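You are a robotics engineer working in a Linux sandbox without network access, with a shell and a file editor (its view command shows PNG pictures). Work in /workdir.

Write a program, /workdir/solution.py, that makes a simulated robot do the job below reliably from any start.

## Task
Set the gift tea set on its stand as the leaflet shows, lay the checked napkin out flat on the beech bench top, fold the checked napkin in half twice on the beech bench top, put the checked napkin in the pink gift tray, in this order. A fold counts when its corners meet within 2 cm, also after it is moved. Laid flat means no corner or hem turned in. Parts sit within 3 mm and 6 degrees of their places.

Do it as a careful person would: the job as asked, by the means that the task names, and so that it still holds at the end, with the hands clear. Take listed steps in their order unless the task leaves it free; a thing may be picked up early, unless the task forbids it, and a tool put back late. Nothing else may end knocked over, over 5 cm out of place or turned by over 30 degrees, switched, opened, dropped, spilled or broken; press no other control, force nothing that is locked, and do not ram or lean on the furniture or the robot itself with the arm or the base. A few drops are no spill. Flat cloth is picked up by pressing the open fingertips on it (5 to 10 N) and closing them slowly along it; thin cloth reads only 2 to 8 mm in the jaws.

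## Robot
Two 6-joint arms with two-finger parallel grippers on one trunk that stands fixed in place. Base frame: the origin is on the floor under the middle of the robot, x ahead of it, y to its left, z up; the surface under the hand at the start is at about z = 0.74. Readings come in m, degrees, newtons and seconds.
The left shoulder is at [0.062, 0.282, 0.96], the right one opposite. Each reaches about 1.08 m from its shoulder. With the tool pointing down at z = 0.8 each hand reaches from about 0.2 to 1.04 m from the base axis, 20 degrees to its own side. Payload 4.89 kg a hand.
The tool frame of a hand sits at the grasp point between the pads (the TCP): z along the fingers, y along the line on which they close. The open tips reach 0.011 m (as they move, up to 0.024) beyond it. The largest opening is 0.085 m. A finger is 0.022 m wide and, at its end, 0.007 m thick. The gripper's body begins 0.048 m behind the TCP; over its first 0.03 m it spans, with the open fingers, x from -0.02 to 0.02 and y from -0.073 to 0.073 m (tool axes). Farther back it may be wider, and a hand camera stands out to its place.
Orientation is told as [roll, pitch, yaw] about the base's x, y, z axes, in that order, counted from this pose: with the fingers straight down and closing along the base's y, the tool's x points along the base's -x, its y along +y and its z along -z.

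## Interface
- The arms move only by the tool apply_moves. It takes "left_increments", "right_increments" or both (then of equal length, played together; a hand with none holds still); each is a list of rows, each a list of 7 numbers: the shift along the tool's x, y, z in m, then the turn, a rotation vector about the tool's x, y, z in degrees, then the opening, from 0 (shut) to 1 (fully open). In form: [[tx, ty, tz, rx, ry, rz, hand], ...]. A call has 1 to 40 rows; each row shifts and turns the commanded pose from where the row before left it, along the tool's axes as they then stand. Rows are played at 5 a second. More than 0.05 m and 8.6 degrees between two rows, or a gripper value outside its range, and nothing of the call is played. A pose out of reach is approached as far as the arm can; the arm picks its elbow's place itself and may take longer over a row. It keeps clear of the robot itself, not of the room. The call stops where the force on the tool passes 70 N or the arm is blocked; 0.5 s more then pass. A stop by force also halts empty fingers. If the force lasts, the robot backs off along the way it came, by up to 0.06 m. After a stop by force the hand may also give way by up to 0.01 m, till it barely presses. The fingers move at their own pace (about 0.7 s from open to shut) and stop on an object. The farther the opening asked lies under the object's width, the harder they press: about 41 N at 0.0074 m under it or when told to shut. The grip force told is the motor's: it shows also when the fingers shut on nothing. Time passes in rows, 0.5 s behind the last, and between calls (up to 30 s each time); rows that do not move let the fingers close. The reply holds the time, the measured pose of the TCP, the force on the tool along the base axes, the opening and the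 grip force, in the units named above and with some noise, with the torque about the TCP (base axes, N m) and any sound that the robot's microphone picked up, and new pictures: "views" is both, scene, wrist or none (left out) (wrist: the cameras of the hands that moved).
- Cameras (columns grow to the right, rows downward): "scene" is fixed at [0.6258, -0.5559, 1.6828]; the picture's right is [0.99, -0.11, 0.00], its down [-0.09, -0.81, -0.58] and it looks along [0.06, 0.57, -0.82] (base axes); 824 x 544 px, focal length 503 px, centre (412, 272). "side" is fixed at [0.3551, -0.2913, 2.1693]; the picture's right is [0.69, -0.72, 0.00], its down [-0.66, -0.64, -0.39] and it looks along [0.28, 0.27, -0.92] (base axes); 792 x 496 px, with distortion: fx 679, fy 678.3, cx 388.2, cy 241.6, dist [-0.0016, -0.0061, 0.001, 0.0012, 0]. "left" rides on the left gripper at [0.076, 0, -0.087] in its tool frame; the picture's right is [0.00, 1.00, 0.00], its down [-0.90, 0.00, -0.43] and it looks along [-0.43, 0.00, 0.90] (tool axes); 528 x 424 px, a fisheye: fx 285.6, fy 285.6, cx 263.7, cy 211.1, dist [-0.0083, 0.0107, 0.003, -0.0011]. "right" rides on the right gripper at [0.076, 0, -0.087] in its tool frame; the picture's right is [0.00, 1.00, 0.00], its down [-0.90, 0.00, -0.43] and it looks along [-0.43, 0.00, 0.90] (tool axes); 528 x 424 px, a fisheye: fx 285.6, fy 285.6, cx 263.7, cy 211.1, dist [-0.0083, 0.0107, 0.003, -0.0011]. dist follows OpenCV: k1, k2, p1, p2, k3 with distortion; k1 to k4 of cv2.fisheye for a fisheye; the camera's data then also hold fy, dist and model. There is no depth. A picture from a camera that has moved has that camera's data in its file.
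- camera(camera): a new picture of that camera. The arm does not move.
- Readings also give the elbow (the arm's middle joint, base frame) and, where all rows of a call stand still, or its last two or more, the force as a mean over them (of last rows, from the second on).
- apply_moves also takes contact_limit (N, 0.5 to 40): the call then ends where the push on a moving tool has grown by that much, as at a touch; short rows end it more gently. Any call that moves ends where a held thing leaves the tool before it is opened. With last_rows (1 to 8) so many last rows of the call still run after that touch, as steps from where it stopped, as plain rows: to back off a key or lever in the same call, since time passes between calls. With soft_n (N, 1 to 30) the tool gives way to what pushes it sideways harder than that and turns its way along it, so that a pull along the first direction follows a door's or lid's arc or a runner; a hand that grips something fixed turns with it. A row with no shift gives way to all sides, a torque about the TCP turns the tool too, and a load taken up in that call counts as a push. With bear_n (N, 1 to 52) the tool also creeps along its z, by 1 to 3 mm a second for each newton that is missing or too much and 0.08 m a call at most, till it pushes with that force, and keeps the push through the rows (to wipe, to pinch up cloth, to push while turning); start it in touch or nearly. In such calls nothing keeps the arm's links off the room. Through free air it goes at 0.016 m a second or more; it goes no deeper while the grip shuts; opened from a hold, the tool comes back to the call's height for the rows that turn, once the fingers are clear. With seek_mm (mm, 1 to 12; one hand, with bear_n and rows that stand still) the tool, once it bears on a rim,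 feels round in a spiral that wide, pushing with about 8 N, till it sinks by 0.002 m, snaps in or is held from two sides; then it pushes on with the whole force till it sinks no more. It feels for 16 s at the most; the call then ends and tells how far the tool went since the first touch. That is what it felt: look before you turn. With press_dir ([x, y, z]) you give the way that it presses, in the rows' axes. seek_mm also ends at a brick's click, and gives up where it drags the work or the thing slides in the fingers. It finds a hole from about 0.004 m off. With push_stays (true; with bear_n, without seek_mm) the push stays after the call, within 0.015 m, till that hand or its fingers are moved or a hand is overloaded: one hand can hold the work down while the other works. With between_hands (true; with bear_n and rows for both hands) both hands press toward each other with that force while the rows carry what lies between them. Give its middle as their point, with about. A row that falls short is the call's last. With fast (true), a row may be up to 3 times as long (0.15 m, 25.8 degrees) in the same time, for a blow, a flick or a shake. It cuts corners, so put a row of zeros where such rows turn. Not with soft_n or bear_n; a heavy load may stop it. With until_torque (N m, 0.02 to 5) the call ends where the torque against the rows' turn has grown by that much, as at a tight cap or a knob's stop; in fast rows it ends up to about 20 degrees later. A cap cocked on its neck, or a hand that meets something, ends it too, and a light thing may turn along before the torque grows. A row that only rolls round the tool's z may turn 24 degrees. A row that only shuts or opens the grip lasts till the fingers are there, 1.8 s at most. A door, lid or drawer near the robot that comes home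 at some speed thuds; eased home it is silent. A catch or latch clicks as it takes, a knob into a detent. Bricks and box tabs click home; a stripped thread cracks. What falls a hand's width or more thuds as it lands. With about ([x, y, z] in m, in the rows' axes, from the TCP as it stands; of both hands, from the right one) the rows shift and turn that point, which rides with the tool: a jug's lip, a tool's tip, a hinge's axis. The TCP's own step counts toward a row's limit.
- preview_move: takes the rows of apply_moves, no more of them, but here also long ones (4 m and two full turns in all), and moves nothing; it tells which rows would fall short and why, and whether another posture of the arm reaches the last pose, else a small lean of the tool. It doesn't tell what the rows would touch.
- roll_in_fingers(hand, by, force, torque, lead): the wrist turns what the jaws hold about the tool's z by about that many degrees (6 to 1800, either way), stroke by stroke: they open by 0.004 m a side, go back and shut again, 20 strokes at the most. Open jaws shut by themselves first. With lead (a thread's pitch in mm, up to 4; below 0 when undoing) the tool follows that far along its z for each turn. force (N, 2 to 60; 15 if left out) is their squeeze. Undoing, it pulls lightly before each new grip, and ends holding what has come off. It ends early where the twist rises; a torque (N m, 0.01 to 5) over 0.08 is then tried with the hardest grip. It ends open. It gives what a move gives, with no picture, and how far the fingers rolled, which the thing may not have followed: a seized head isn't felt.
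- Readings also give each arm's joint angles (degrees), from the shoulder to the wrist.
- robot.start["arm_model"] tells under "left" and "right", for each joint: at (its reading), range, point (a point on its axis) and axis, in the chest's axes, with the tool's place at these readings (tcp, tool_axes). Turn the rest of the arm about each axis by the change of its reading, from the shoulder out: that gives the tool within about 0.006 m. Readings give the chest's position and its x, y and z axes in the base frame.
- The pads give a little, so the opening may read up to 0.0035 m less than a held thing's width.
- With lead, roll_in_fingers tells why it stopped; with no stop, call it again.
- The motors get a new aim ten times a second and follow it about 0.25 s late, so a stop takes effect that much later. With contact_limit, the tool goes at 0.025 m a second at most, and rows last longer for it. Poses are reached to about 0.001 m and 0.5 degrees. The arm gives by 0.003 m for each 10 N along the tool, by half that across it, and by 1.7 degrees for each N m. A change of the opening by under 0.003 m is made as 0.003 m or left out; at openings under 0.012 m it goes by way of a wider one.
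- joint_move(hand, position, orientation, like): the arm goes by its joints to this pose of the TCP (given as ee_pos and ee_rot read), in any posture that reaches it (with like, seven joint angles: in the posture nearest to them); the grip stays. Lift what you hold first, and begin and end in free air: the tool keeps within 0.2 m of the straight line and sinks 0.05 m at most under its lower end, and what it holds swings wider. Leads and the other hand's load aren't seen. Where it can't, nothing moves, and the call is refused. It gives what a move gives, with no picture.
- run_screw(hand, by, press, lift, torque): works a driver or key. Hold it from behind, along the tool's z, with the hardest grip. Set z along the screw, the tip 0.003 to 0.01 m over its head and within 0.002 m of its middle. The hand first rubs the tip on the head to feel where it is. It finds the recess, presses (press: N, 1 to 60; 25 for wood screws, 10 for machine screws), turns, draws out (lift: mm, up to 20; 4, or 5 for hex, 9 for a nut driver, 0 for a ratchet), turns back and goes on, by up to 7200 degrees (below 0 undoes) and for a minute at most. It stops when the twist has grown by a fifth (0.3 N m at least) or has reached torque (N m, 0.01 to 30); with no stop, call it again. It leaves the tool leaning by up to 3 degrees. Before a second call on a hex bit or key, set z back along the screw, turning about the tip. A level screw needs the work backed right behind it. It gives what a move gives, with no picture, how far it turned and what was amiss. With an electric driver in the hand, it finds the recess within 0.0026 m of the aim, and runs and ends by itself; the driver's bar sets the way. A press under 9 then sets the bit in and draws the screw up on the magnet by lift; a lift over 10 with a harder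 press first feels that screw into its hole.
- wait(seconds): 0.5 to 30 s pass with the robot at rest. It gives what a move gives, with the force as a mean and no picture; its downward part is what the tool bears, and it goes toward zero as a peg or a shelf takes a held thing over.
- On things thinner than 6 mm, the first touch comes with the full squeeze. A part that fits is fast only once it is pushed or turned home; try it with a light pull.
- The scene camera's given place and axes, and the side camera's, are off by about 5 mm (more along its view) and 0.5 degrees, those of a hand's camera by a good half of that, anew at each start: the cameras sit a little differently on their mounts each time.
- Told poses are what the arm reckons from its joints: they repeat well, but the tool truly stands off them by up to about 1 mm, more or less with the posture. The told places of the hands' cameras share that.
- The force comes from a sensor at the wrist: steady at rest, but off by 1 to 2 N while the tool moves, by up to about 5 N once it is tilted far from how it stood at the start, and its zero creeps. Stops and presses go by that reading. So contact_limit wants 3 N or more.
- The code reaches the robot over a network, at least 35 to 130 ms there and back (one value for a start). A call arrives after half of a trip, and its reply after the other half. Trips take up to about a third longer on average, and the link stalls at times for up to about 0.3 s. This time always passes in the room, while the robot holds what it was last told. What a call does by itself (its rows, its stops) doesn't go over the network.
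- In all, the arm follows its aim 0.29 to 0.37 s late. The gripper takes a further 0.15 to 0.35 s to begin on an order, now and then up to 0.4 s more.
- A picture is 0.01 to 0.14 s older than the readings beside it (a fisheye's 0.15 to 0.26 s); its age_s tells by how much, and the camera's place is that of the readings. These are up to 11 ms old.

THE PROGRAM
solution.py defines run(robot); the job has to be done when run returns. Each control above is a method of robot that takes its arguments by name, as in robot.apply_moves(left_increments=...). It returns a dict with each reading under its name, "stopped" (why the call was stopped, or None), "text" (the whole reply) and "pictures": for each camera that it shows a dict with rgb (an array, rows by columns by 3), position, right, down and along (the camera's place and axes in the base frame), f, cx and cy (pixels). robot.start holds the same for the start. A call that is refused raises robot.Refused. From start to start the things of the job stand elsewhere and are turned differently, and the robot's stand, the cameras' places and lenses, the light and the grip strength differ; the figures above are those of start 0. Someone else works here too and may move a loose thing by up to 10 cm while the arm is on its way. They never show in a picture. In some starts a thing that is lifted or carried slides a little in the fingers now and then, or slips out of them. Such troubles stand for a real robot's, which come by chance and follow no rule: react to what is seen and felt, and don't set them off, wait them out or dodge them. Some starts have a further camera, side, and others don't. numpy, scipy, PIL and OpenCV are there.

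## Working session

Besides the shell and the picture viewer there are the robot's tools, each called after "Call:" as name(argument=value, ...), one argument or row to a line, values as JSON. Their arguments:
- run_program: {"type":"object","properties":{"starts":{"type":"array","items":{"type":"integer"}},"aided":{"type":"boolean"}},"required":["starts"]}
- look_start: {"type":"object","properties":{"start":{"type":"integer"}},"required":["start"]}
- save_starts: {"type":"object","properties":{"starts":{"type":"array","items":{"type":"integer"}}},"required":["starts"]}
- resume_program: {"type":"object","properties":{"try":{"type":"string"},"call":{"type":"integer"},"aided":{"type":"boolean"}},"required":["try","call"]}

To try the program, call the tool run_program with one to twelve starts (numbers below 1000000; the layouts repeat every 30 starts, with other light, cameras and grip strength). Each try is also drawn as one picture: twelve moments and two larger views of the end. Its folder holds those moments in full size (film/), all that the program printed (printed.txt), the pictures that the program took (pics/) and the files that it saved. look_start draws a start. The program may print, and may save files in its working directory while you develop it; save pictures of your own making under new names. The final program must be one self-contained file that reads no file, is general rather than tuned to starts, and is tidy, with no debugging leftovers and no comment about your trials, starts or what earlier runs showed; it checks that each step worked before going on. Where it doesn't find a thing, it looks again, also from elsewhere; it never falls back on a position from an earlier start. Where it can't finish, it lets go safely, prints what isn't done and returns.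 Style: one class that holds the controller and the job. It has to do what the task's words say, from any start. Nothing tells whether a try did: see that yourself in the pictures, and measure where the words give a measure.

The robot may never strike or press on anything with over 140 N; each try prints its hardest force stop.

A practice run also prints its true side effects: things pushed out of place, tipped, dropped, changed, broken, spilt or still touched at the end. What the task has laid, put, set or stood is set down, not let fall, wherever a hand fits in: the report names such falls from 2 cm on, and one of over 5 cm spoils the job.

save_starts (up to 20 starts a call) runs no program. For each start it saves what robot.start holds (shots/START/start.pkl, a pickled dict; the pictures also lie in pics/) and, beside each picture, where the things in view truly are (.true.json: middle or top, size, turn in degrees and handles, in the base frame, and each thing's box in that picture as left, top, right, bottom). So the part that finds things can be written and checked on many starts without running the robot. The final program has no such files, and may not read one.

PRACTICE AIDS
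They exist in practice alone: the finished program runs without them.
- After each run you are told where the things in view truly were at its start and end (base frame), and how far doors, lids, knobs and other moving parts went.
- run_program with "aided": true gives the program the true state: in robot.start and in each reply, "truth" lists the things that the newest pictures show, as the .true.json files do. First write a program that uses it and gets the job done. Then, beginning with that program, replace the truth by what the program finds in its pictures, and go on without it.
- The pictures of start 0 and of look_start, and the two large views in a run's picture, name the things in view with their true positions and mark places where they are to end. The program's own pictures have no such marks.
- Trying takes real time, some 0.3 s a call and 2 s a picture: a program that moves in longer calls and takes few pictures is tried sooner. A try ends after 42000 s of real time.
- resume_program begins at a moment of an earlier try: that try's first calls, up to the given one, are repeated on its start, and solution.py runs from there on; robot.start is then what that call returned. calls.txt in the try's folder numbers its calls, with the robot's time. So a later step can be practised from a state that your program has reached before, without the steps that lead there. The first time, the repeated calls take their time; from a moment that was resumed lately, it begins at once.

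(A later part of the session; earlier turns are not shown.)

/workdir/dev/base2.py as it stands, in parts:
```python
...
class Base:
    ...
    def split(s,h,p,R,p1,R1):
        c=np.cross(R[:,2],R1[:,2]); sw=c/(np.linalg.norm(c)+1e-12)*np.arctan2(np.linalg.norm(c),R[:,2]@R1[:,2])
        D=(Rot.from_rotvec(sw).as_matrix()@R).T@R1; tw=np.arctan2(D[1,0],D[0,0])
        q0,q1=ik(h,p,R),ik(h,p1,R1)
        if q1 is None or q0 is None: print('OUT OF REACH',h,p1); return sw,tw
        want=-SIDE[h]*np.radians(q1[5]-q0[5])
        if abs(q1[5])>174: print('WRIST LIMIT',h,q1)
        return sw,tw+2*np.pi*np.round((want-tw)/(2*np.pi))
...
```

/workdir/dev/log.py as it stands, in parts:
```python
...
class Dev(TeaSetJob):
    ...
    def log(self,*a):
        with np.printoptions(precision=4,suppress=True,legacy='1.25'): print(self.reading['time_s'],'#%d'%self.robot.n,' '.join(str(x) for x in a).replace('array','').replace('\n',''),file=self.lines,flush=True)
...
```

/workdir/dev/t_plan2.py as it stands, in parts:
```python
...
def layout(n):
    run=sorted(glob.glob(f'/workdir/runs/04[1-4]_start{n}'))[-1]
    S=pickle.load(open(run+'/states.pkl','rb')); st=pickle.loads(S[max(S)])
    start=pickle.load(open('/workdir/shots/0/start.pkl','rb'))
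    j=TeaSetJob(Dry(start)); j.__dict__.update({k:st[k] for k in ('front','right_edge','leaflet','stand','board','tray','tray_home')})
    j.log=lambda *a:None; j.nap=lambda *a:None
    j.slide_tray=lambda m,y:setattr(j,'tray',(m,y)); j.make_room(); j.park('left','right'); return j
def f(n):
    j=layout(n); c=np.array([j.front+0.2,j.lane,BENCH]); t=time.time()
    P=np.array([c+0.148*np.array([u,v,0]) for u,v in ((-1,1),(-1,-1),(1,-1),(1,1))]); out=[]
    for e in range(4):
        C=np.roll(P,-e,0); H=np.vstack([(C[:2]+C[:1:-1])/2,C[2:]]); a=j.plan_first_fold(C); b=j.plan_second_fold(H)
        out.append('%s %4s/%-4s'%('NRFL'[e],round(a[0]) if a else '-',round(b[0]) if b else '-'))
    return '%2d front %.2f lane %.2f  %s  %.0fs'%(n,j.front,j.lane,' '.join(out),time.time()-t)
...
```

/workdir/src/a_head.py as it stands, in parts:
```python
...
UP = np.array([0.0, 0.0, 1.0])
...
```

```bash
cd /workdir && cat src/c_scene.py src/e_tray.py; echo -----; cat dev/log.py dev/m4.py dev/m6.py mk.sh dev/v.sh dev/rl.sh dev/nl.sh dev/tl.sh
```

```text
    # ------------------------------------------------------------------ the bench and what is on it

    def overview(self, shift=0.0):
        """Four pictures that cover the near part of the bench."""
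        pictures = []
        for x, tilt in ((0.43, 0), (0.76, 20)):
            targets = {"left": np.array([x, 0.33 + shift, BENCH]), "right": np.array([x, -0.22 + shift, BENCH])}
            self.travel({hand: self.viewpoint(targets[hand], 0.42, 180, tilt) for hand in SIDE}, 1.0)
            pictures += [self.shoot(hand) for hand in SIDE]
        return pictures

    def balance_colours(self, pictures):
        """Scales each camera's colours so that the beech comes out grey."""
        for hand in SIDE:
            own = [picture for picture in pictures if picture["hand"] == hand]
            image, seen, _ = self.plan_view(own, (0.46, 0.2 * SIDE[hand] - 0.15), (0.85, 0.2 * SIDE[hand] + 0.4), 0.005)
            ratios = np.log((image[seen] + 1) / (image[seen][:, 1:2] + 1))
            warm = ratios[:, 2] < np.median(ratios[:, 2]) + 0.1
            gains = np.exp(-np.median(ratios[warm], 0)).astype(np.float32)
            self.balance[hand] = self.balance[hand] * gains
            for picture in own:
                picture["rgb"] = picture["rgb"] * gains

    def survey(self):
        for shift in SHIFTS:
            pictures = self.overview(shift)
            self.balance_colours(pictures)
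            for hand in SIDE:
                self.calibrate([picture for picture in pictures if picture["hand"] == hand])
            if self.read_bench(pictures):
                return pictures
        raise Trouble("the bench, the stand or the tray was not found")

    def read_bench(self, pictures):
        cell = 0.003
        image, seen, places = self.plan_view(pictures, (0.2, -0.7), (1.1, 0.8), cell)
        blue, green, _ = tones(image)
        xs, ys = places[:, 0, 0], places[0, :, 1]
        self.front = self.bench_edge(xs, np.where(seen, blue, 0.5)[:, (ys > -0.3) & (ys < 0.55)])
        self.right_edge = self.bench_edge(ys, np.where(seen, blue, 0.5)[(xs > self.front) & (xs < self.front + 0.45)].T)
        on_bench = seen & (places[..., 0] > self.front) & (places[..., 1] > self.right_edge)
        cloth = self.cloth_mask(image, on_bench, cell)
        self.napkin = places[cloth].mean(0) if cloth.any() else None
        self.heap = np.insert(places[::4, ::4][cloth[::4, ::4]] + 0.005 * UP, 3, 0.012, axis=1)
        paper = on_bench & ~grown(cloth, 3) & (blue > 0.3) & (green > -0.12) & (places[..., 0] > self.front + 0.36)
        paper &= (places[..., 1] > self.right_edge + 0.2) & (places[..., 1] < self.right_edge + 1.1)
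        for blob in blobs(grown(grown(paper, -2), 2), 0.01 / cell ** 2)[:1]:
            self.leaflet = self.foot_line(places[blob])
        self.tray = self.tray_home = self.find_tray(pictures)
        self.stand = self.find_stand(pictures)
        self.board = self.find_board(pictures) if self.stand else None
        return None not in (self.tray, self.stand, self.board)

    @staticmethod
    def bench_edge(positions, blue):
        """The position in its first half at which a blueness map drops most steeply from the floor's tone to the beech's."""
        profile = np.clip(np.percentile(blue, 35, axis=1), -0.1, 0.6)
        drop = gaussian_filter1d((profile[:-6] - profile[6:]) * (profile[6:] < 0.15), 1.5)[:len(profile) // 2]
        return positions[3 + drop.argmax()] + 0.009

    @staticmethod
    def foot_line(points):
        """Middle, backward direction and half length of the edge on which the leaflet stands."""
        hull = cv2.approxPolyDP(cv2.convexHull(points[:, :2].astype(np.float32)), 0.004, True)[:, 0]
        edges = [(level(a, BENCH), level(b, BENCH)) for a, b in zip(hull, np.roll(hull, -1, 0))]
        a, b = max(edges, key=lambda e: (e[0][1] - e[1][1]) - 0.7 * abs(e[0][0] - e[1][0]))
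        length = np.linalg.norm(b - a)
        return (a + b) / 2, np.cross(UP, unit(b - a)), max(length / 2, 0.42 - length / 2)

    def find_tray(self, pictures):
        cell = 0.002
        image, seen, places = self.plan_view(pictures, (0.2, -0.7), (1.2, 0.3), cell, BENCH + TRAY[2])
        pink = grown(grown(seen & (tones(image)[1] < -0.11), 2), -2)
        for blob in blobs(pink, 0.004 / cell ** 2)[:2]:
            middle, yaw, sides = rectangle(places[blob])
            if np.abs(sides - 2 * TRAY[0]).max() < 0.025:
                ray = min((middle - picture["position"] for picture in pictures), key=np.linalg.norm)
                for axis, side in zip((heading(yaw), heading(yaw + 90)), sides):
                    middle += axis * np.clip(ray @ axis / 0.15, -1, 1) * (side / 2 - TRAY[0])
                return middle, (yaw + 45) % 90 - 45
        return None

    @staticmethod
    def match(maps, pattern, places, reach_out, yaws):
        """Place (middle, yaw) and score of the best fit of pattern(x, y, yaw), one layer for each map."""
        cell = places[1, 0, 0] - places[0, 0, 0]
        n = int(reach_out / cell)
        x, y = np.mgrid[-n:n + 1, -n:n + 1] * cell
        best = (-np.inf, None)
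        for yaw in yaws:
            c, s, _ = heading(yaw)
            layers = pattern(c * x + s * y, c * y - s * x, yaw)
            score = sum(cv2.filter2D(m.astype(np.float32), -1, layer.astype(np.float32), borderType=cv2.BORDER_CONSTANT)
                        for m, layer in zip(maps, layers))
            i = np.unravel_index(score.argmax(), score.shape)
            if score[i] > best[0]:
                best = (score[i], (level(places[i], BENCH), float(yaw)))
        return best

    def find_stand(self, pictures):
        """The stand is a pale sheet with five dark seats."""
        image, seen, places = self.plan_view(pictures, (self.front, -0.2), (self.front + 0.45, 0.75), 0.003, BENCH + STAND[2])
        blue, green, bright = tones(image, 1.2)
        dark = np.clip(cv2.morphologyEx(bright, cv2.MORPH_BLACKHAT, np.ones((17, 17))) / 0.5, 0, 1) * seen
        pale = np.clip(blue / 0.25, 0, 1) * (blue < 0.9) * (green > -0.12) * seen

        def pattern(x, y, _):
            seat = np.any([np.hypot(x - u, y - v) < r - 0.002 for (u, v), r in zip(SEATS, SEAT_RADII)], 0)
            sheet = (np.abs(x) < STAND[0]) & (np.abs(y) < STAND[1])
            around = (np.abs(x) < STAND[0] + 0.012) & (np.abs(y) < STAND[1] + 0.012) & ~sheet
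            return seat / seat.sum() - (sheet & ~seat) / (sheet & ~seat).sum(), 0.5 * (sheet / sheet.sum() - around / around.sum())

        score, place = self.match((dark, pale), pattern, places, 0.135, np.arange(0, 360, 3))
        self.scores = [score]
        return place if score > 0.45 else None

    def find_board(self, pictures):
        """The board has the bench's colour, so it is found by the shade outside its four edges."""
        rises = 0
        for picture in pictures:
            image, seen, places = self.plan_view([picture], (self.front + 0.1, -0.1), (self.front + 0.5, 0.7), 0.002, BENCH + BOARD[2])
            blue, green, bright = tones(image, 0.6)
            wood = grown(seen, -3) & grown((blue < 0.3) & (np.abs(green) < 0.1), -2) & (box_gap(places, self.stand, STAND) > 0.008)
            slopes = [cv2.blur(slope * wood, size) for slope, size in zip(np.gradient(bright), ((5, 1), (1, 5)))]
            rises = np.maximum(rises, [np.clip((sign * slope - 0.015) / 0.06, 0, 1) for slope in slopes for sign in (1, -1)])

        def pattern(x, y, _):
            def edge(across, along, length):
                weight = (np.exp(-(across / 0.0025) ** 2) - 0.25 * np.exp(-((across - 0.01) / 0.005) ** 2)) * (np.abs(along) < length)
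                return weight / weight[weight > 0].sum()
            return [edge(BOARD[1] - sign * y, x, BOARD[0]) for sign in (1, -1)] + [edge(BOARD[0] + sign * x, y, BOARD[1]) for sign in (1, -1)]

        score, place = self.match(rises, pattern, places, 0.14, np.arange(66, 115, 1.5))
        self.scores.append(score)
        return place if score > 0.6 else None

    @staticmethod
    def cloth_mask(image, where, cell):
        """The napkin: what is paler than beech close to blue checks."""
        blue, green, _ = tones(image, 0.7)
        bluer = cv2.morphologyEx(blue, cv2.MORPH_TOPHAT, np.ones((2 * int(0.008 / cell) + 1,) * 2))
        checks = grown(where & (blue > 0.68) & (bluer > 0.15) & (green > -0.15), 0.013 / cell)
        mask = where & checks & (blue > 0.27) & (green > -0.15)
        found = blobs(grown(grown(mask, 1), -1), 0.0012 / cell ** 2)
        if not found:
            return np.zeros_like(where)
        outlines, _ = cv2.findContours(found[0].astype(np.uint8), cv2.RETR_EXTERNAL, cv2.CHAIN_APPROX_NONE)
        return cv2.fillPoly(np.zeros(mask.shape, np.uint8), outlines, 1) > 0

    # ------------------------------------------------------------------ the tray

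    @staticmethod
    def touching(point, axes, opening=0.0):
        """Pose with the middle of the fingertips over the point and the lower fingertip at its height."""
        tips = gripper_points(opening, 1)[:18] @ axes[2]
        return level(point - tip_reach(opening) * axes[:, 2], point[2] - tips.min()), axes

    def clear(self, poses, opening=0.2, tray=True):
        """Whether the grippers at these poses keep off the tea set, the board, the leaflet and the tray."""
        boxes = [(self.stand, (*STAND[:2], 0.085), 0.015), (self.board, BOARD, 0.005)] + [(self.tray, TRAY, 0.006)] * tray
        for p, axes in poses.values():
            points = p + gripper_points(opening, 0.02) @ axes.T
            if (self.leaflet_gap(points) < 0.01).any() or any(box_gap(points, *box[:2]).min() < box[2] for box in boxes):
                return False
        return True

    def see_tray(self):
        picture = self.look(["right"], self.tray[0], 0.36, (180, 135, 225, 90, 270), (10, 25, 40))
        found = (self.find_tray([picture]) if picture else None) or self.find_tray(self.overview())
        if found is None:
            raise Trouble("the tray was not found")
        self.tray = found

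    def slide_tray(self, middle, yaw, via=(), walls=(180, 270, 90)):
        """Takes the tray by one of these walls and slides it to that place, the first time by way of the other places."""
        for attempt in range(4):
            self.see_tray()
            twist = (yaw - self.tray[1] + 45) % 90 - 45
            if np.linalg.norm(self.tray[0] - middle) < 0.018 and abs(twist) < 8:
                return
            places = [self.tray, *((place, self.tray[1] + twist) for place in [*via[:attempt == 0], middle])]
            for wall, side in itertools.product(walls, (-90, 90)):
                start, *way = (self.touching(c + (TRAY[0] - 0.003) * heading(a + wall) + 0.011 * UP, tool(heading(a + wall + side)))
                               for c, a in places)
                stations = [{"right": pose} for pose in (self.aloft(start, BENCH + 0.05), start, *way)]
                if self.carriable(stations) and self.clear(stations[1], 0.4, tray=False):
                    break
            else:
                raise Trouble("the tray is out of reach")
            self.travel(stations[0], 0.4)
            if not self.go("right", self.to(*start), step=0.005, contact_limit=4):
                self.go("right", self.to(opening=0.1, rows=4), self.to(opening=0.02), self.to(rows=3))
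                with contextlib.suppress(Trouble):
                    self.go("right", *(self.to(*pose) for pose in way), step=0.015, degrees=4)
                self.go("right", self.to(opening=0.25), self.to(rows=3))
                self.tray = (middle, yaw)
            self.go("right", self.to(self.pose("right")[0] + 0.04 * UP), step=0.02)
        raise Trouble("the tray could not be moved to its place")

    def carriable(self, stations):
        """Whether the way is free and the tools roll the short way round on it."""
        return self.passable([stations[0], *stations]) and all(
            abs(turns(hand, a[hand], b[hand])[1]) < 175 for a, b in zip(stations, stations[1:]) for hand in b)
-----


import pickle, time, traceback, base64, sys
class Proxy:
    def __init__(s,robot,job): s.r=robot; s.j=job; s.n=0; s.start=robot.start; s.Refused=robot.Refused; s.states={}
    def __getattr__(s,name):
        f=getattr(s.r,name)
        def call(**k):
            s.states[s.n]=pickle.dumps({a:v for a,v in s.j.__dict__.items() if a not in('robot','reading','shots','truth','seen_truth','lines')})
            r=f(**k); s.n+=1; return r
        return call
class Dev(TeaSetJob):
    def __init__(self, robot):
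        super().__init__(Proxy(robot,self)); self.shots=[]; self.tag=''; self.truth={}; self.note(robot.start); self.lines=open('log.txt','w')
        if STATE:
            n,st=pickle.loads(base64.b64decode(STATE)); self.__dict__.update(st); self.robot.n=n
            if 'left_ee_pos' not in self.reading: self.reading=robot.wait(seconds=0.5); self.robot.n+=1
            self.opening={h:float(min(1,self.width(h)/JAWS)) if self.width(h)>0.004 else 0.0 for h in SIDE}
    def note(self,r):
        T={}
        for t in r.get('truth') or []: T.setdefault(t['name'],[]).append(t)
        for k,v in T.items():
            if k!='gift teacup' or len(v)>=len(self.truth.get(k,[])): self.truth[k]=v
        self.seen_truth=T
    def log(self,*a):
        with np.printoptions(precision=4,suppress=True,legacy='1.25'): print(self.reading['time_s'],'#%d'%self.robot.n,' '.join(str(x) for x in a).replace('array','').replace('\n',''),file=self.lines,flush=True)
    def shoot(self,hand):
        r=self.robot.camera(camera=hand); self.note(r); raw=dict(r['pictures'][hand])
        self.shots.append(dict(hand=hand,raw={**raw,'rgb':cv2.imencode('.png',raw['rgb'])[1]},tag=self.tag,truth=self.seen_truth,mount=self.mount[hand],balance=self.balance[hand],call=self.robot.n,reading={k:v for k,v in self.reading.items() if k not in('pictures','truth','text','arm_model')}))
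        f=sys._getframe(1); names=[]
        while f and len(names)<4: names.append(f.f_code.co_name); f=f.f_back
        self.shots[-1]['by']=names
        nap=self.seen_truth.get('checked napkin')
        self.log('shot',len(self.shots)-1,hand,'/'.join(names[:3]),([[round(1000*o[0]),round(1000*o[1]),round(1000*o[2]-740)] for o in nap[0]['own_corners']],nap[0]['lies_open']) if nap and self.tag=='cloth' else '')
        return self.develop(hand,raw)
    def told(self,kind,pose):
        c=pose[0]+pose[1]@{'pot':[0.0041,0,0.0235],'lid':[0,0,0.013],'cup':[0.0017,0,0.0115]}[kind]
        out='at %s tilt %.1f yaw %.1f'%((1000*c).round(1),angle(pose[1][:,2],UP),bearing_of(pose[1][:,0]))
        T=self.seen_truth.get({'pot':'gift teapot','lid':'coiled teapot lid','cup':'gift teacup'}[kind])
        if T:
            t=min(T,key=lambda t:np.linalg.norm(t['centre']-c)); out+=' ERR %s true tilt %d yaw %d'%((1000*(c-t['centre'])).round(1),t['tilt'],t['yaw'])
        return out
    def nap(self,label):
        self.note(self.robot.camera(camera='scene')); nap=self.seen_truth.get('checked napkin')
        if nap:
            C=np.array(nap[0]['own_corners']); D=sorted(round(1000*np.linalg.norm(a-b)) for a,b in itertools.combinations(C,2))
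            self.log('NAP',label,[[round(1000*o[0]),round(1000*o[1]),round(1000*o[2]-740)] for o in C],D,nap[0]['lies_open'])
    def finish(self):
        self.robot.states[self.robot.n]=pickle.dumps({a:v for a,v in self.__dict__.items() if a not in('robot','reading','shots','truth','seen_truth','lines')})
        pickle.dump(self.shots,open('shots.pkl','wb')); pickle.dump(self.robot.states,open('states.pkl','wb'))
def run(robot):
    j=Dev(robot)
    try: main(j)
    except Exception as e: print(repr(e)[:200]); j.log(traceback.format_exc())
    j.finish()
def main(j):
    if not STATE: j.survey(); j.park('left'); j.make_room()
    j.tag='cloth'
    P=j.lay_out(12); j.log('flat',P); j.nap('flat')
    s=j.fold_first(P); P=j.see_folded(s,(0.27,0.125),(0.33,0.17))['points']
    j.fold_second(P); j.nap('second'); P=j.see_folded(heading(0),(0.1,0.1),(0.2,0.2))['points']
    j.fetch_tray(P); j.log('tray',j.tray,j.tray_home)
    j.load_tray(P); j.nap('loaded'); j.see_folded(heading(0),(0.1,0.1),(0.2,0.2)); j.park('left')
    j.slide_tray(*j.tray_home,walls=(270,90,180)); j.park('left','right'); j.nap('end')
def main(j):
    if not STATE:
        P=j.survey(); j.take_stock(P)
        for part in j.loose: j.log('stock',part[0],j.told(*part))
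    j.set_tea(); j.park('left')
cat src/[a-y]_*.py dev/log.py dev/$1.py > solution.py
python3 dev/state.py $2 $3 >> solution.py
python3 -m py_compile solution.py
# usage: sh dev/v.sh xN RUN CALL 'variant'
sh mk.sh $1 $2 $3; echo "VARIANT=$4" >> solution.py; python3 -m py_compile solution.py
grep -E "REL|Trace|TROUBLE" runs/$1*/log.txt | cut -d' ' -f2- | sed 's/ REL//' | cut -c1-${2:-150}
# digest of fold stages
for d in runs/$1_start*; do echo "== $d"; grep -E "NAP (flat|settled|second|pinched|hanging|loaded|end)|TROUBLE|folded|load " $d/log.txt | sed -n '/NAP flat/,$p' | sed -E 's/NAP ([a-z]+) \[\[.*\]\] /\1 /' | cut -c1-${2:-130}; done
# usage: sh dev/tl.sh RUN_startN [grep]  -> tea log without shots
grep -v " shot " /workdir/runs/$1/log.txt | grep -E "${2:-.}" | sed -E 's/  +/ /g; s/\[ /[/g; s/ \]/]/g; s/np.float(32|64)//g' | cut -d' ' -f2- | cut -c1-${3:-210}
```

```bash
cd /workdir && cat dev/off.py dev/sim.py dev/t_plan2.py dev/t_plan5.py dev/t_last.py dev/t_views.py; ls runs | tail -40
```

```text
import pickle,sys,glob,json
src=''.join(open(f).read() for f in sorted(glob.glob('/workdir/src/[a-y]_*.py')))
exec(compile(src,'all','exec'))
class Fake:
    def __init__(s,start): s.start=start
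def job(i): return TeaSetJob(Fake(pickle.load(open(f'/workdir/shots/{i}/start.pkl','rb'))))
def save(name,ims,cols):
    ims=[np.clip(i,0,255).astype(np.uint8) if i.ndim==3 else np.dstack([np.clip(i,0,255).astype(np.uint8)]*3) for i in ims]
    h=max(i.shape[0] for i in ims); w=max(i.shape[1] for i in ims); W=np.zeros((h*((len(ims)+cols-1)//cols),w*cols,3),np.uint8)
    for k,i in enumerate(ims): W[k//cols*h:k//cols*h+i.shape[0],k%cols*w:k%cols*w+i.shape[1]]=i
    cv2.imwrite('/workdir/v/'+name+'.png',W[...,::-1])
def shots(run):
    S=pickle.load(open(f'/workdir/runs/{run}/shots.pkl','rb')); j=TeaSetJob(Fake(S[0]['reading'])); out=[]
    for s in S:
        j.reading=s['reading']; j.mount[s['hand']]=s['mount'] if not isinstance(s['mount'],tuple) else j.mount[s['hand']]; j.balance[s['hand']]=s.get('balance',np.ones(3,np.float32)); raw={**s['raw'],'rgb':cv2.imdecode(s['raw']['rgb'],1)}
        p=j.develop(s['hand'],raw); p.update(tag=s['tag'],truth=s['truth'],by=s.get('by'),reading=s['reading']); p['told']=np.array(raw['position']); out.append(p)
        if len(out)==4 and isinstance(s['mount'],tuple):
            for h in SIDE:
                if [q for q in out if q['hand']==h]: j.calibrate([q for q in out if q['hand']==h])
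    return j,out
R21=['021_start%d'%i for i in (0,3,4,7,8,11,19,24,25,22)]
def target(p,D=0.165): t,A=p['tool']; return t+A@(CAMERA+D*np.array([-0.259,0,0.966]))
def crop(p,c,r=50,s=2):
    u,v=project(p,np.array(c,float)); return cv2.resize(cv2.getRectSubPix(p['rgb'],(2*r,2*r),(float(u),float(v))),None,fx=s,fy=s,interpolation=cv2.INTER_CUBIC)
# kinematic dry run: a robot that only moves, and shows the saved pictures of a run
exec(open('dev/off.py').read())
class Dry:
    class Refused(Exception): pass
    def __init__(s,reading): s.start=dict(reading); s.r=dict(reading); s.r['stopped']=None; s.r['text']=''
    def camera(s,camera): return {'pictures':{camera:None}}
    def apply_moves(s,**k):
        for h in SIDE:
            if h+'_increments' in k:
                p=np.array(s.r[h+'_ee_pos']); A=Rotation.from_euler('xyz',s.r[h+'_ee_rot'],degrees=True).as_matrix()@np.diag([-1.,1,-1])
                for row in k[h+'_increments']:
                    assert np.linalg.norm(row[:3])<=0.05 and np.linalg.norm(row[3:6])<=8.6
                    p=p+A@row[:3]; A=A@Rotation.from_rotvec(row[3:6],degrees=True).as_matrix()
                    if not arm(h,p,A): print('UNREACH',h,p)
                s.r[h+'_ee_pos']=p; s.r[h+'_ee_rot']=Rotation.from_matrix(A@np.diag([-1.,1,-1])).as_euler('xyz',degrees=True); s.r[h+'_opening']=max(0.002,row[6]*0.085)
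        return dict(s.r)
exec(open('dev/sim.py').read())
from multiprocessing import Pool
import time
def layout(n):
    run=sorted(glob.glob(f'/workdir/runs/04[1-4]_start{n}'))[-1]
    S=pickle.load(open(run+'/states.pkl','rb')); st=pickle.loads(S[max(S)])
    start=pickle.load(open('/workdir/shots/0/start.pkl','rb'))
    j=TeaSetJob(Dry(start)); j.__dict__.update({k:st[k] for k in ('front','right_edge','leaflet','stand','board','tray','tray_home')})
    j.log=lambda *a:None; j.nap=lambda *a:None
    j.slide_tray=lambda m,y:setattr(j,'tray',(m,y)); j.make_room(); j.park('left','right'); return j
def f(n):
    j=layout(n); c=np.array([j.front+0.2,j.lane,BENCH]); t=time.time()
    P=np.array([c+0.148*np.array([u,v,0]) for u,v in ((-1,1),(-1,-1),(1,-1),(1,1))]); out=[]
    for e in range(4):
        C=np.roll(P,-e,0); H=np.vstack([(C[:2]+C[:1:-1])/2,C[2:]]); a=j.plan_first_fold(C); b=j.plan_second_fold(H)
        out.append('%s %4s/%-4s'%('NRFL'[e],round(a[0]) if a else '-',round(b[0]) if b else '-'))
    return '%2d front %.2f lane %.2f  %s  %.0fs'%(n,j.front,j.lane,' '.join(out),time.time()-t)
if __name__=='__main__':
  with Pool(2) as pool:
    for l in pool.imap(f,range(30)): print(l)
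exec(open('dev/t_plan2.py').read().split('def f(n)')[0])
Dev=TeaSetJob; exec(open('dev/x5.py').read()); TeaSetJob=Dev
def f(n):
    j=layout(n)
    if n==5: j.front=0.44; j.right_edge=-0.43; j.make_room()
    c=np.array([j.front+0.195,j.lane,BENCH]); t=time.time(); out=[]
    V=dict(t=0.016,g=0.04,m=(0.02,0.028),short=0.005,leans=(0,10,20,30))
    P=np.array([c+0.148*np.array([u,v,0]) for u,v in ((-1,1),(-1,-1),(1,-1),(1,1))])
    for e in range(4):
        C=np.roll(P,-e,0); H=np.vstack([(C[:2]+C[:1:-1])/2,C[2:]]); a=j.plan_first_fold(C); o='%s%3s'%('NRFL'[e],round(a[0]) if a else '-')
        for Q in (np.roll(H,-1,0),np.roll(H[::-1],-3,0)):
            b=j.plan2(Q,V) if a else None; d=unit(Q[3]-Q[0]); o+=' %s%-8s'%('NRFL'[int(round(bearing_of(d)/90))%4].lower(),'%d:%d,%d'%(b[1],*b[5]) if b else '-')
        out.append(o)
    return '%2d %.2f %5.2f | %s'%(n,j.front,j.lane,' | '.join(out))
with Pool(2) as pool:
    for l in pool.imap(f,range(30)): print(l)
# last hand pictures of runs, side by side (centre crops, enlarged)
import sys,glob,cv2,numpy as np
n=int(sys.argv[1]); ims=[]
for run in sys.argv[2:]:
    F=sorted([f for f in glob.glob(f'/workdir/runs/{run}*/pics/*.png') if 'left' in f or 'right' in f],key=lambda f:int(f.split('/')[-1].split('_')[0]))[-n:]
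    for f in F:
        im=cv2.imread(f)[20:290,120:410]; im=cv2.resize(im,None,fx=1.7,fy=1.7,interpolation=cv2.INTER_CUBIC); cv2.putText(im,run,(3,15),0,0.5,(255,255,255)); ims.append(im)
while len(ims)%3 and len(ims)>3: ims.append(0*ims[0])
cv2.imwrite('/workdir/v/sc.png',np.vstack([np.hstack(ims[i:i+3]) for i in range(0,len(ims),3)]))
# plan views of chosen shots with true corners: usage t_views.py RUN k k k ...   (RUN may recur)
exec(open('/workdir/dev/off.py').read())
ims=[]
for a in sys.argv[1:]:
    if '_' in a: run=a; j,P=shots(run); j.front=0.2; j.right_edge=-1; continue
    p=P[int(a)]; n=p['truth']['checked napkin'][0]; C=np.array(n['own_corners']); c=(C.max(0)+C.min(0)+2*np.array(n['centre']))/4; h=0.22; cell=0.0012
    im,_,_=j.plan_view([p],c-h,c+h,cell,BENCH+0.002); im=np.ascontiguousarray(np.clip(im[::-1,::-1]*190/np.percentile(im,90),0,255).astype(np.uint8))
    px=lambda o:(int((c[1]+h-o[1])/cell),int((c[0]+h-o[0])/cell))
    for k,o in enumerate(C): cv2.circle(im,px(o),4,[(255,0,0),(255,255,0),(0,255,0),(255,0,255)][k],1 if o[2]<0.744 else -1)
    cv2.putText(im,run[-7:]+' '+a,(3,15),0,0.5,(255,255,255)); ims.append(im)
save('sc',ims,4)
043_start2
043_start5
043_start6
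043_start9
044_start17
044_start18
044_start21
044_start22
044_start23
044_start26
044_start27
044_start28
044_start29
045_start0
045_start12
045_start13
045_start16
045_start19
045_start2
045_start22
045_start24
045_start28
045_start5
045_start7
045_start9
046_start0
046_start12
046_start13
046_start16
046_start19
046_start2
046_start22
046_start24
046_start28
046_start5
046_start7
046_start9
047_start19
048_start19
049_start19
```

View /workdir/start0/pics/000_scene.png

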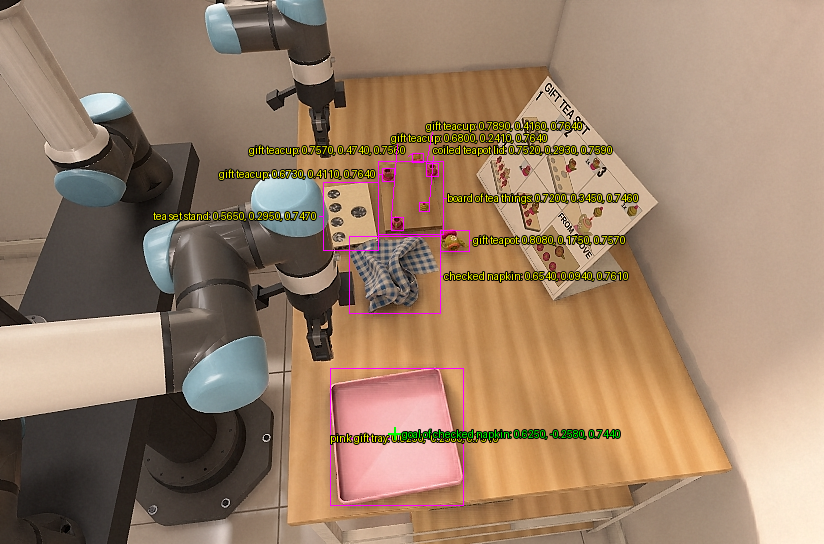

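```bash
cd /workdir && cat > dev/ll.py <<'E'
# lay-out history, one line a start
import sys,glob,re
for run in sys.argv[1:]:
  for d in sorted(glob.glob(f'/workdir/runs/{run}_start*')):
    out=[]
    for l in open(d+'/log.txt'):
        w=l.split()
        if len(w)<3: continue
        if w[2]=='area': out.append('|%d'%(100*float(w[3])))
        elif w[2] in('pair','draw','second','toss','peel'): out.append(w[2][0])
        elif w[2]=='gap': out.append('g%d'%(1000*float(w[3])))
        elif w[2]=='TROUBLE': out.append('!'+w[4][:5])
        elif w[2]=='flat': out.append('FLAT@%d'%float(w[0])); break
    print(d.split('/')[-1],' '.join(out))
E
python3 dev/ll.py 045 046; sh dev/tl.sh 046_start28 'pair|draw|second|gap|pinched' 170 | head -24
```

```text
045_start0 |33 d s g262 |94 |94 |94 p g254 |94 |94 FLAT@243
045_start12 |28 d s g262 |94 |94 p g270 |96 |96 FLAT@244
045_start13 |28 d s g270 |40 d s g197 |52 d s g270 |40 d s g230 |95 |95 |95 FLAT@367
045_start16 |27 d s !pinch |34 p g252 |94 |94 FLAT@176
045_start19 |26 d s g262 |94 |94 p g270 |95 |96 FLAT@230
045_start2 |29 d !secon |21 d s g254 |73 p g254 |94 |95 FLAT@234
045_start22 |25 d s g270 |54 p g270 |94 |95 FLAT@209
045_start24 |27 d s g255 |94 |94 FLAT@146
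045_start28 |27 d s g270 |39 p g246 |95 |95 FLAT@199
045_start5 |31 d s g262 |67 p !pinch |66 p g262 |65 d s g165 |42 d s g270 |35 d s g267 |28 d s g270 |24 d !secon |2 d !napki |1 d !napki !napki |1 d !napki
045_start7 |26 d s g270 |50 d s g262 |59 d s g270 |34 p g232 |91 p g254 |94 |95 |96 FLAT@418
045_start9 |28 d s g262 |94 |94 |94 p g270 |95 |95 FLAT@249
046_start0 |33 d s g262 |94 |94 |94 |94 p g254 |95 |96 FLAT@256
046_start12 |28 d s g256 |93 |94 p g270 |95 |96 FLAT@242
046_start13 |28 d s g270 |41 p g262 |94 |94 FLAT@202
046_start16 |27 d s !pinch |36 p g271 |94 |94 |95 FLAT@200
046_start19 |26 d s g271 |95 |95 |95 FLAT@158
046_start2 |29 d !secon |21 d s g251 |69 p g246 |93 |94 |94 FLAT@239
046_start22 |25 d s g270 |57 p !pinch |59 d s g219 |74 p g262 |95 |95 p g254 |95 |95 p g246 |95 |96 FLAT@476
046_start24 |27 d s g264 |91 |93 p g262 |93 |94 FLAT@238
046_start28 |27 d s g270 |40 d s g234 |41 d !secon |22 d s g200 |37 d !secon |25 d s g270 |38 d s g270 |44 d !secon |31 d s g270 |47 d s g240 |39 d !pinch |40 d s g262
046_start5 |31 d s g262 |92 p g262 |94 |94 FLAT@211
046_start7 |26 d s g270 |49 p g262 |77 p g262 |96 |96 FLAT@257
046_start9 |28 d s g262 |95 |95 |95 FLAT@153
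#19 draw [0.6139 -0.1012 0.742] 0.18049717338006938 False 90
#24 pinched {'right': 0.0021}
#27 second -0.046190421855676934 [0.4617 0.0391 0.742] 0.3622526321817553
#32 pinched {'left': 0.0016}
#47 gap 0.27 [0.15 0.05 0.05 0.2 0.3 0.3 0.1] (45, 35, 45, 45) {'left': -1.0, 'right': 1.0}
#53 draw [0.4509 -0.1189 0.742] 0.16164893692957902 True 90
#58 pinched {'right': 0.0028}
#61 second -1.821812330598878 [0.6871 -0.1918 0.742] -0.7532267670175514
#66 pinched {'left': 0.0023}
#79 gap 0.23446977346032583 [-0.05 0.3 -0.1 0.45 0.7 1.45] (45, 35, 45, 45) {'left': -1.0, 'right': 1.0}
#85 draw [0.6898 -0.0442 0.742] -0.7301218488629337 True 90
#90 pinched {'right': 0.0032}
#93 TROUBLE no second corner is in reach None t_elbow: [0.2241, -0.41, 1.352]left joints allow a turn about the tool's z of: [210.0, -140.0]chest position: [0.0002, 0.000
#97 draw [0.563 -0.1574 0.742] -0.7699525326842229 False 90
#102 pinched {'right': 0.0021}
#105 second -2.199982280185042 [0.4652 -0.1018 0.742] -0.7416529637552594
#110 pinched {'left': 0.0023}
#125 gap 0.2007064520955811 [0.15 0.25 0.2 0.3 0.75 0.7 2.] (45, 35, 45, 45) {'left': 1.0, 'right': 1.0}
#131 draw [0.697 -0.0286 0.742] -0.734450866174073 True 90
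#136 pinched {'right': 0.0023}
#139 TROUBLE no second corner is in reach None t_elbow: [0.223, -0.409, 1.353]left joints allow a turn about the tool's z of: [130.0, -220.0]chest position: [0.0002, 0.00
#143 draw [0.5811 -0.3159 0.742] 0.19017458229913134 False 90
#148 pinched {'right': 0.0028}
#151 second -1.4109968878303398 [0.5848 -0.017 0.742] -0.7226864715922139
```

```bash
cd /workdir && cat > dev/t_tab.py <<'E'
exec(open('dev/t_plan2.py').read().split('def f(n)')[0])
for n in range(30):
    j=layout(n); h=j.tray_home; lf=j.leaflet
    print('%2d front %.2f redge %.2f lane %.2f | home dx %.2f y-lane %.2f yaw %3d | redge-lane %.2f | stand dx %.2f dy %.2f | leaflet dx %.2f dy %.2f'%(n,j.front,j.right_edge,j.lane,h[0][0]-j.front,h[0][1]-j.lane,h[1],j.right_edge-j.lane,j.stand[0][0]-j.front,j.stand[0][1]-j.lane,*( (lf[0]-lf[2]*np.cross(UP,lf[1]))[:2]-[j.front,j.lane] if lf else (0,0))))
E
OMP_NUM_THREADS=1 python3 dev/t_tab.py
```

```text
 0 front 0.44 redge -0.38 lane -0.04 | home dx 0.18 y-lane -0.21 yaw   3 | redge-lane -0.34 | stand dx 0.12 dy 0.34 | leaflet dx 0.57 dy 0.03
 1 front 0.44 redge -0.48 lane -0.08 | home dx 0.19 y-lane -0.22 yaw  31 | redge-lane -0.40 | stand dx 0.11 dy 0.38 | leaflet dx 0.51 dy -0.01
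 2 front 0.29 redge -0.48 lane -0.09 | home dx 0.16 y-lane -0.24 yaw   4 | redge-lane -0.39 | stand dx 0.08 dy 0.43 | leaflet dx 0.53 dy -0.05
 3 front 0.34 redge -0.43 lane -0.05 | home dx 0.19 y-lane -0.14 yaw  23 | redge-lane -0.38 | stand dx 0.10 dy 0.34 | leaflet dx 0.53 dy 0.02
 4 front 0.39 redge -0.38 lane -0.10 | home dx 0.17 y-lane -0.02 yaw -11 | redge-lane -0.28 | stand dx 0.09 dy 0.35 | leaflet dx 0.47 dy 0.18
 5 front 0.38 redge -0.48 lane -0.04 | home dx 0.26 y-lane -0.15 yaw -11 | redge-lane -0.44 | stand dx 0.18 dy 0.36 | leaflet dx 0.52 dy -0.03
 6 front 0.34 redge -0.43 lane -0.11 | home dx 0.14 y-lane -0.13 yaw  13 | redge-lane -0.31 | stand dx 0.11 dy 0.34 | leaflet dx 0.47 dy 0.12
 7 front 0.44 redge -0.33 lane 0.00 | home dx 0.22 y-lane -0.17 yaw   5 | redge-lane -0.33 | stand dx 0.09 dy 0.44 | leaflet dx 0.58 dy -0.03
 8 front 0.39 redge -0.38 lane -0.06 | home dx 0.15 y-lane -0.15 yaw -18 | redge-lane -0.32 | stand dx 0.12 dy 0.34 | leaflet dx 0.43 dy 0.02
 9 front 0.34 redge -0.53 lane -0.20 | home dx 0.18 y-lane -0.11 yaw   8 | redge-lane -0.33 | stand dx 0.10 dy 0.35 | leaflet dx 0.50 dy 0.06
10 front 0.34 redge -0.48 lane -0.11 | home dx 0.16 y-lane -0.15 yaw   0 | redge-lane -0.38 | stand dx 0.11 dy 0.36 | leaflet dx 0.59 dy 0.06
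11 front 0.44 redge -0.38 lane -0.01 | home dx 0.18 y-lane -0.18 yaw -31 | redge-lane -0.37 | stand dx 0.11 dy 0.34 | leaflet dx 0.55 dy 0.03
12 front 0.44 redge -0.48 lane -0.20 | home dx 0.16 y-lane -0.15 yaw   2 | redge-lane -0.28 | stand dx 0.10 dy 0.35 | leaflet dx 0.46 dy 0.07
13 front 0.44 redge -0.43 lane -0.06 | home dx 0.15 y-lane -0.14 yaw  -5 | redge-lane -0.37 | stand dx 0.13 dy 0.35 | leaflet dx 0.46 dy -0.00
14 front 0.34 redge -0.38 lane 0.00 | home dx 0.20 y-lane -0.22 yaw   0 | redge-lane -0.38 | stand dx 0.11 dy 0.36 | leaflet dx 0.55 dy 0.04
15 front 0.34 redge -0.48 lane -0.09 | home dx 0.21 y-lane -0.21 yaw  -7 | redge-lane -0.39 | stand dx 0.11 dy 0.34 | leaflet dx 0.56 dy 0.03
16 front 0.29 redge -0.38 lane -0.01 | home dx 0.17 y-lane -0.13 yaw -23 | redge-lane -0.37 | stand dx 0.11 dy 0.34 | leaflet dx 0.54 dy -0.12
17 front 0.44 redge -0.33 lane 0.00 | home dx 0.15 y-lane -0.17 yaw   6 | redge-lane -0.33 | stand dx 0.10 dy 0.41 | leaflet dx 0.53 dy 0.02
18 front 0.39 redge -0.48 lane -0.09 | home dx 0.17 y-lane -0.23 yaw   2 | redge-lane -0.39 | stand dx 0.10 dy 0.42 | leaflet dx 0.44 dy 0.10
19 front 0.29 redge -0.53 lane -0.18 | home dx 0.19 y-lane -0.21 yaw   8 | redge-lane -0.35 | stand dx 0.08 dy 0.34 | leaflet dx 0.44 dy -0.01
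20 front 0.34 redge -0.48 lane -0.10 | home dx 0.22 y-lane -0.22 yaw   2 | redge-lane -0.38 | stand dx 0.12 dy 0.43 | leaflet dx 0.42 dy -0.01
21 front 0.44 redge -0.43 lane -0.04 | home dx 0.17 y-lane -0.23 yaw -18 | redge-lane -0.39 | stand dx 0.13 dy 0.41 | leaflet dx 0.41 dy 0.02
22 front 0.29 redge -0.53 lane -0.14 | home dx 0.16 y-lane -0.22 yaw -19 | redge-lane -0.39 | stand dx 0.08 dy 0.39 | leaflet dx 0.49 dy 0.02
23 front 0.39 redge -0.53 lane -0.14 | home dx 0.23 y-lane -0.17 yaw  -2 | redge-lane -0.39 | stand dx 0.11 dy 0.39 | leaflet dx 0.52 dy -0.14
24 front 0.44 redge -0.38 lane -0.03 | home dx 0.18 y-lane -0.09 yaw  -9 | redge-lane -0.35 | stand dx 0.10 dy 0.35 | leaflet dx 0.56 dy 0.06
25 front 0.39 redge -0.33 lane -0.02 | home dx 0.20 y-lane -0.09 yaw  -8 | redge-lane -0.31 | stand dx 0.11 dy 0.35 | leaflet dx 0.45 dy 0.10
26 front 0.39 redge -0.48 lane -0.09 | home dx 0.17 y-lane -0.21 yaw  21 | redge-lane -0.39 | stand dx 0.10 dy 0.34 | leaflet dx 0.47 dy -0.00
27 front 0.29 redge -0.48 lane -0.16 | home dx 0.14 y-lane -0.13 yaw   5 | redge-lane -0.33 | stand dx 0.12 dy 0.34 | leaflet dx 0.54 dy 0.06
28 front 0.34 redge -0.53 lane -0.14 | home dx 0.18 y-lane -0.23 yaw -12 | redge-lane -0.39 | stand dx 0.09 dy 0.35 | leaflet dx 0.53 dy -0.18
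29 front 0.34 redge -0.43 lane -0.07 | home dx 0.15 y-lane -0.14 yaw   2 | redge-lane -0.36 | stand dx 0.10 dy 0.34 | leaflet dx 0.47 dy 0.02
```

```bash
cd /workdir && cat > dev/t_w.py <<'E'
import glob,re,sys
for d in sorted(glob.glob('runs/046_start*')):
    L=open(d+'/log.txt').read().split('\n'); out=[]; flat=False
    for l in L:
        w=l.split()
        if len(w)<3: continue
        if w[2]=='flat': out.append('FLAT')
        if w[2]=='area': out.append('|%d'%(100*float(w[3])))
        if w[2]=='pinched': out.append('/'.join(str(round(float(x)*1e4)) for x in re.findall(r': (-?[\d.e-]+)',l)))
    print(d[9:],' '.join(out))
E
python3 dev/t_w.py; python3 dev/t_views.py 046_start28 6 8 046_start13 6 8 046_start22 6 8 046_start7 6 8
```

```text
start0 |33 15 15 |94 |94 |94 |94 15/21 |95 |96 FLAT 15/15 27/24 36/33
start12 |28 19 24 |93 |94 16/16 |95 |96 FLAT 24/19 32/32 40/32
start13 |28 16 20 |41 16/23 |94 |94 FLAT 20/16 27/35 27/23
start16 |27 19 0 |36 24/19 |94 |94 |95 FLAT 19/19 29/32
start19 |26 16 24 |95 |95 |95 FLAT 16/16 32/32 52/104
start2 |29 18 |21 24 24 |69 21/24 |93 |94 |94 FLAT 18/18 28/32 32/32
start22 |25 20 23 |57 17/0 |59 26 17 |74 20/23 |95 |95 20/17 |95 |95 20/17 |95 |96 FLAT 23/20 26/79 17/33
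start24 |27 17 23 |91 |93 17/23 |93 |94 FLAT 20/17 23/36 33/23
start28 |27 21 16 |40 28 23 |41 32 |22 21 23 |37 23 |25 28 76 |38 28 28 |44 28 |31 23 21 |47 21 23 |39 0 |40 21 28
start5 |31 15 19 |92 15/15 |94 |94 FLAT 15/19 22/30 22/41
start7 |26 33 17 |49 20/20 |77 20/20 |96 |96 FLAT 20/20 33/40
start9 |28 20 76 |95 |95 |95 FLAT 16/16 104/32 32/28
```

View /workdir/v/sc.png

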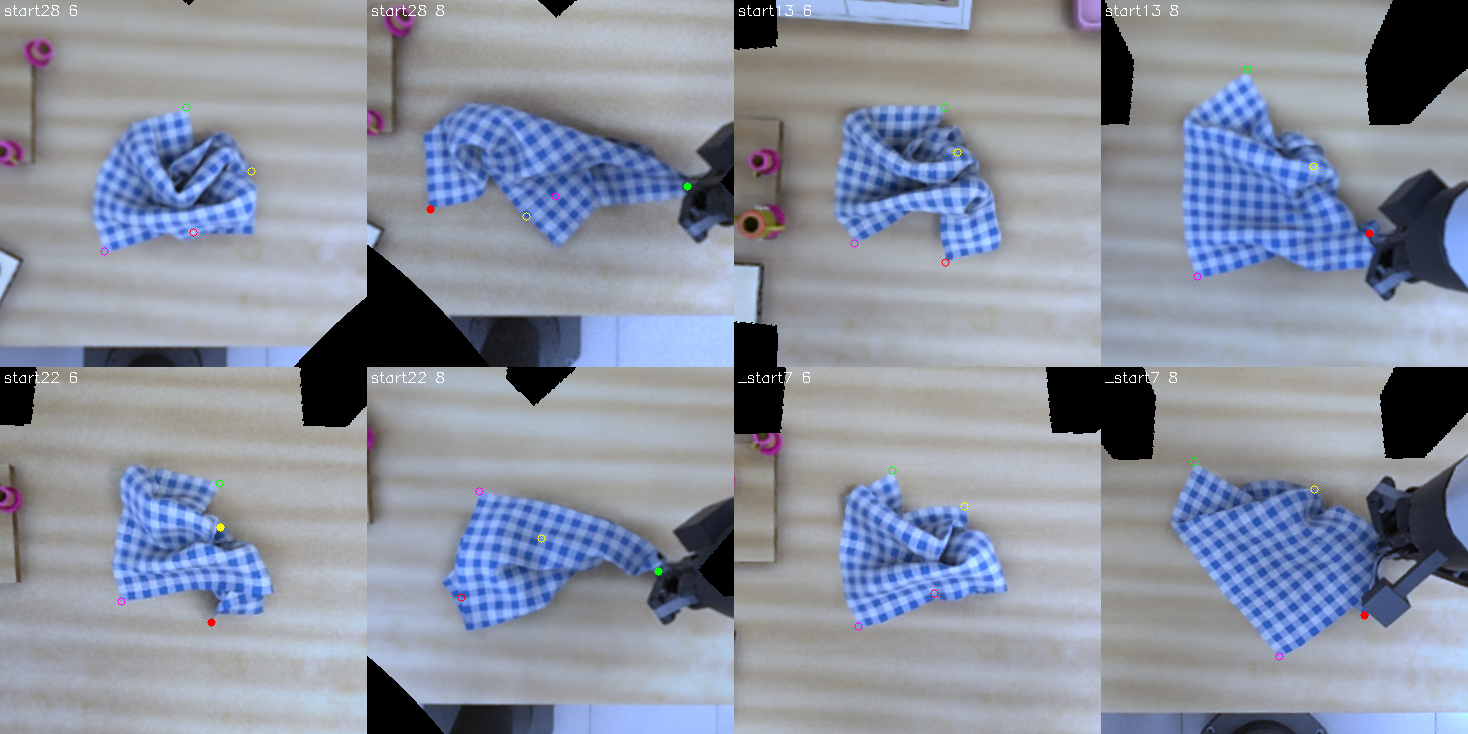

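```bash
cd /workdir && for d in runs/04[56]_start*; do echo "$(basename $d) $(grep -E ' option ' $d/log.txt | awk '{printf "%s/%s ", substr($4,1,4), substr($5,1,4)}') $(grep -E 'NAP settled' $d/log.txt | head -1 | cut -d' ' -f2,5- | tr -d ' ' | cut -c1-100)"; done; grep -m1 -n "top_z" -r runs/046_start0/*.txt | head -2
```

```text
045_start0 56.0/32.2 0.00/39.6 None/None 0.00/32.2  #129[[506,84,8],[509,-194,11],[505,-198,2],[506,75,3]][10,11,269,273,278,282]0.51
045_start12 15.0/45.0 65.0/32.2 45.0/45.0 65.0/32.2  #127[[774,-47,1],[762,-329,2],[760,-331,2],[777,-50,1]][3,4,279,282,282,284]0.51
045_start13 0.00/39.6 None/None 0.00/32.2 56.0/32.2  #179[[502,-190,1],[497,-187,1],[499,94,5],[508,92,1]][6,10,279,281,282,284]0.48
045_start16 15.0/32.2 80.0/32.2 110./32.2 45.0/32.2  #99[[653,157,3],[657,-124,8],[665,-122,1],[653,154,2]][3,11,276,278,279,281]0.5
045_start19 106./32.2 15.0/32.2 15.0/32.2 95.0/32.2  #126[[614,-29,1],[613,-307,5],[621,-307,6],[613,-25,1]][4,8,278,278,282,282]0.5
045_start2 71.0/32.2 0.00/32.2 15.0/32.2 95.0/32.2  #122[[634,55,7],[636,50,1],[630,-223,2],[629,-226,2]][3,8,273,276,278,281]0.51
045_start22 106./32.2 0.00/32.2 0.00/32.2 80.0/32.2  #116[[633,-11,1],[632,-283,2],[629,-290,4],[633,-10,1]][1,8,272,273,279,280]0.5
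045_start24 0.00/32.2 None/None 15.0/32.2 30.0/32.2  #86[[783,113,5],[781,-165,12],[787,-164,1],[780,114,3]][4,13,277,278,278,279]0.5
045_start28 91.0/32.2 0.00/32.2 41.0/32.2 71.0/32.2  #107[[686,-20,16],[684,-15,11],[707,-291,7],[699,-299,6]][7,11,272,277,279,284]0.5
045_start5  
045_start7 71.0/32.2 15.0/39.6 None/None 0.00/32.2 45.0/32.2 0.00/32.2 15.0/32.2 0.00/32.2  #206[[538,-165,1],[532,-168,1],[502,109,10],[512,109,1]][7,13,275,277,278,279]0.48
045_start9 0.00/39.6 26.0/32.2 56.0/39.6 None/None  #132[[672,-60,1],[671,-338,3],[673,-342,2],[673,-63,2]][3,5,275,278,279,282]0.51
046_start0 56.0/35.2 0.00/44.3 None/None 0.00/44.0  #134[[789,78,1],[788,-201,3],[789,-200,3],[785,77,2]][1,4,277,278,278,279]0.52
046_start12 15.0/56.8 65.0/35.3 30.0/44.3 91.0/35.3  #125[[773,-61,1],[764,-339,4],[767,-337,5],[776,-60,1]][3,4,276,277,278,279]0.5
046_start13 15.0/43.9 None/None 0.00/43.9 56.0/35.5  #110[[793,-222,10],[804,54,4],[810,50,1],[792,-222,5]][5,8,273,273,276,276]0.5
046_start16 0.00/43.8 56.0/35.3 115./43.8 50.0/35.3  #108[[638,129,9],[632,-152,4],[635,-149,1],[625,114,1]][5,21,263,266,278,281]0.5
046_start19 None/None 0.00/51.5 15.0/42.6 95.0/51.5  #96[[626,-30,1],[633,-311,2],[632,-311,1],[626,-32,1]][1,2,279,279,281,281]0.51
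046_start2 91.0/35.6 0.00/43.7 26.0/35.6 30.0/43.7  #127[[674,29,3],[673,34,2],[681,-249,9],[685,-246,1]][5,9,275,278,280,283]0.51
046_start22 106./35.2 0.00/44.1 0.00/35.2 80.0/44.1  #226[[620,-276,8],[616,0,14],[620,3,1],[621,-276,2]][6,14,276,276,279,279]0.51
046_start24 41.0/35.2 0.00/44.0 None/None 0.00/44.0  #126[[768,107,1],[775,-165,1],[775,-176,1],[773,105,8]][9,11,270,272,281,283]0.51
046_start28  
046_start5 0.00/44.1 None/None 0.00/44.1 41.0/35.2  #114[[772,99,1],[772,-180,1],[765,-185,1],[771,96,2]][3,9,276,279,281,284]0.52
046_start7 30.0/35.2 0.00/44.0 45.0/35.2 0.00/44.0  #137[[779,-142,7],[782,135,16],[786,141,3],[785,-136,6]][9,15,271,277,277,283]0.49
046_start9 115./35.3 0.00/51.5 26.0/35.3 30.0/44.1  #90[[692,-36,1],[695,-317,6],[695,-312,1],[669,-40,1]][7,23,273,276,278,281]0.5
```

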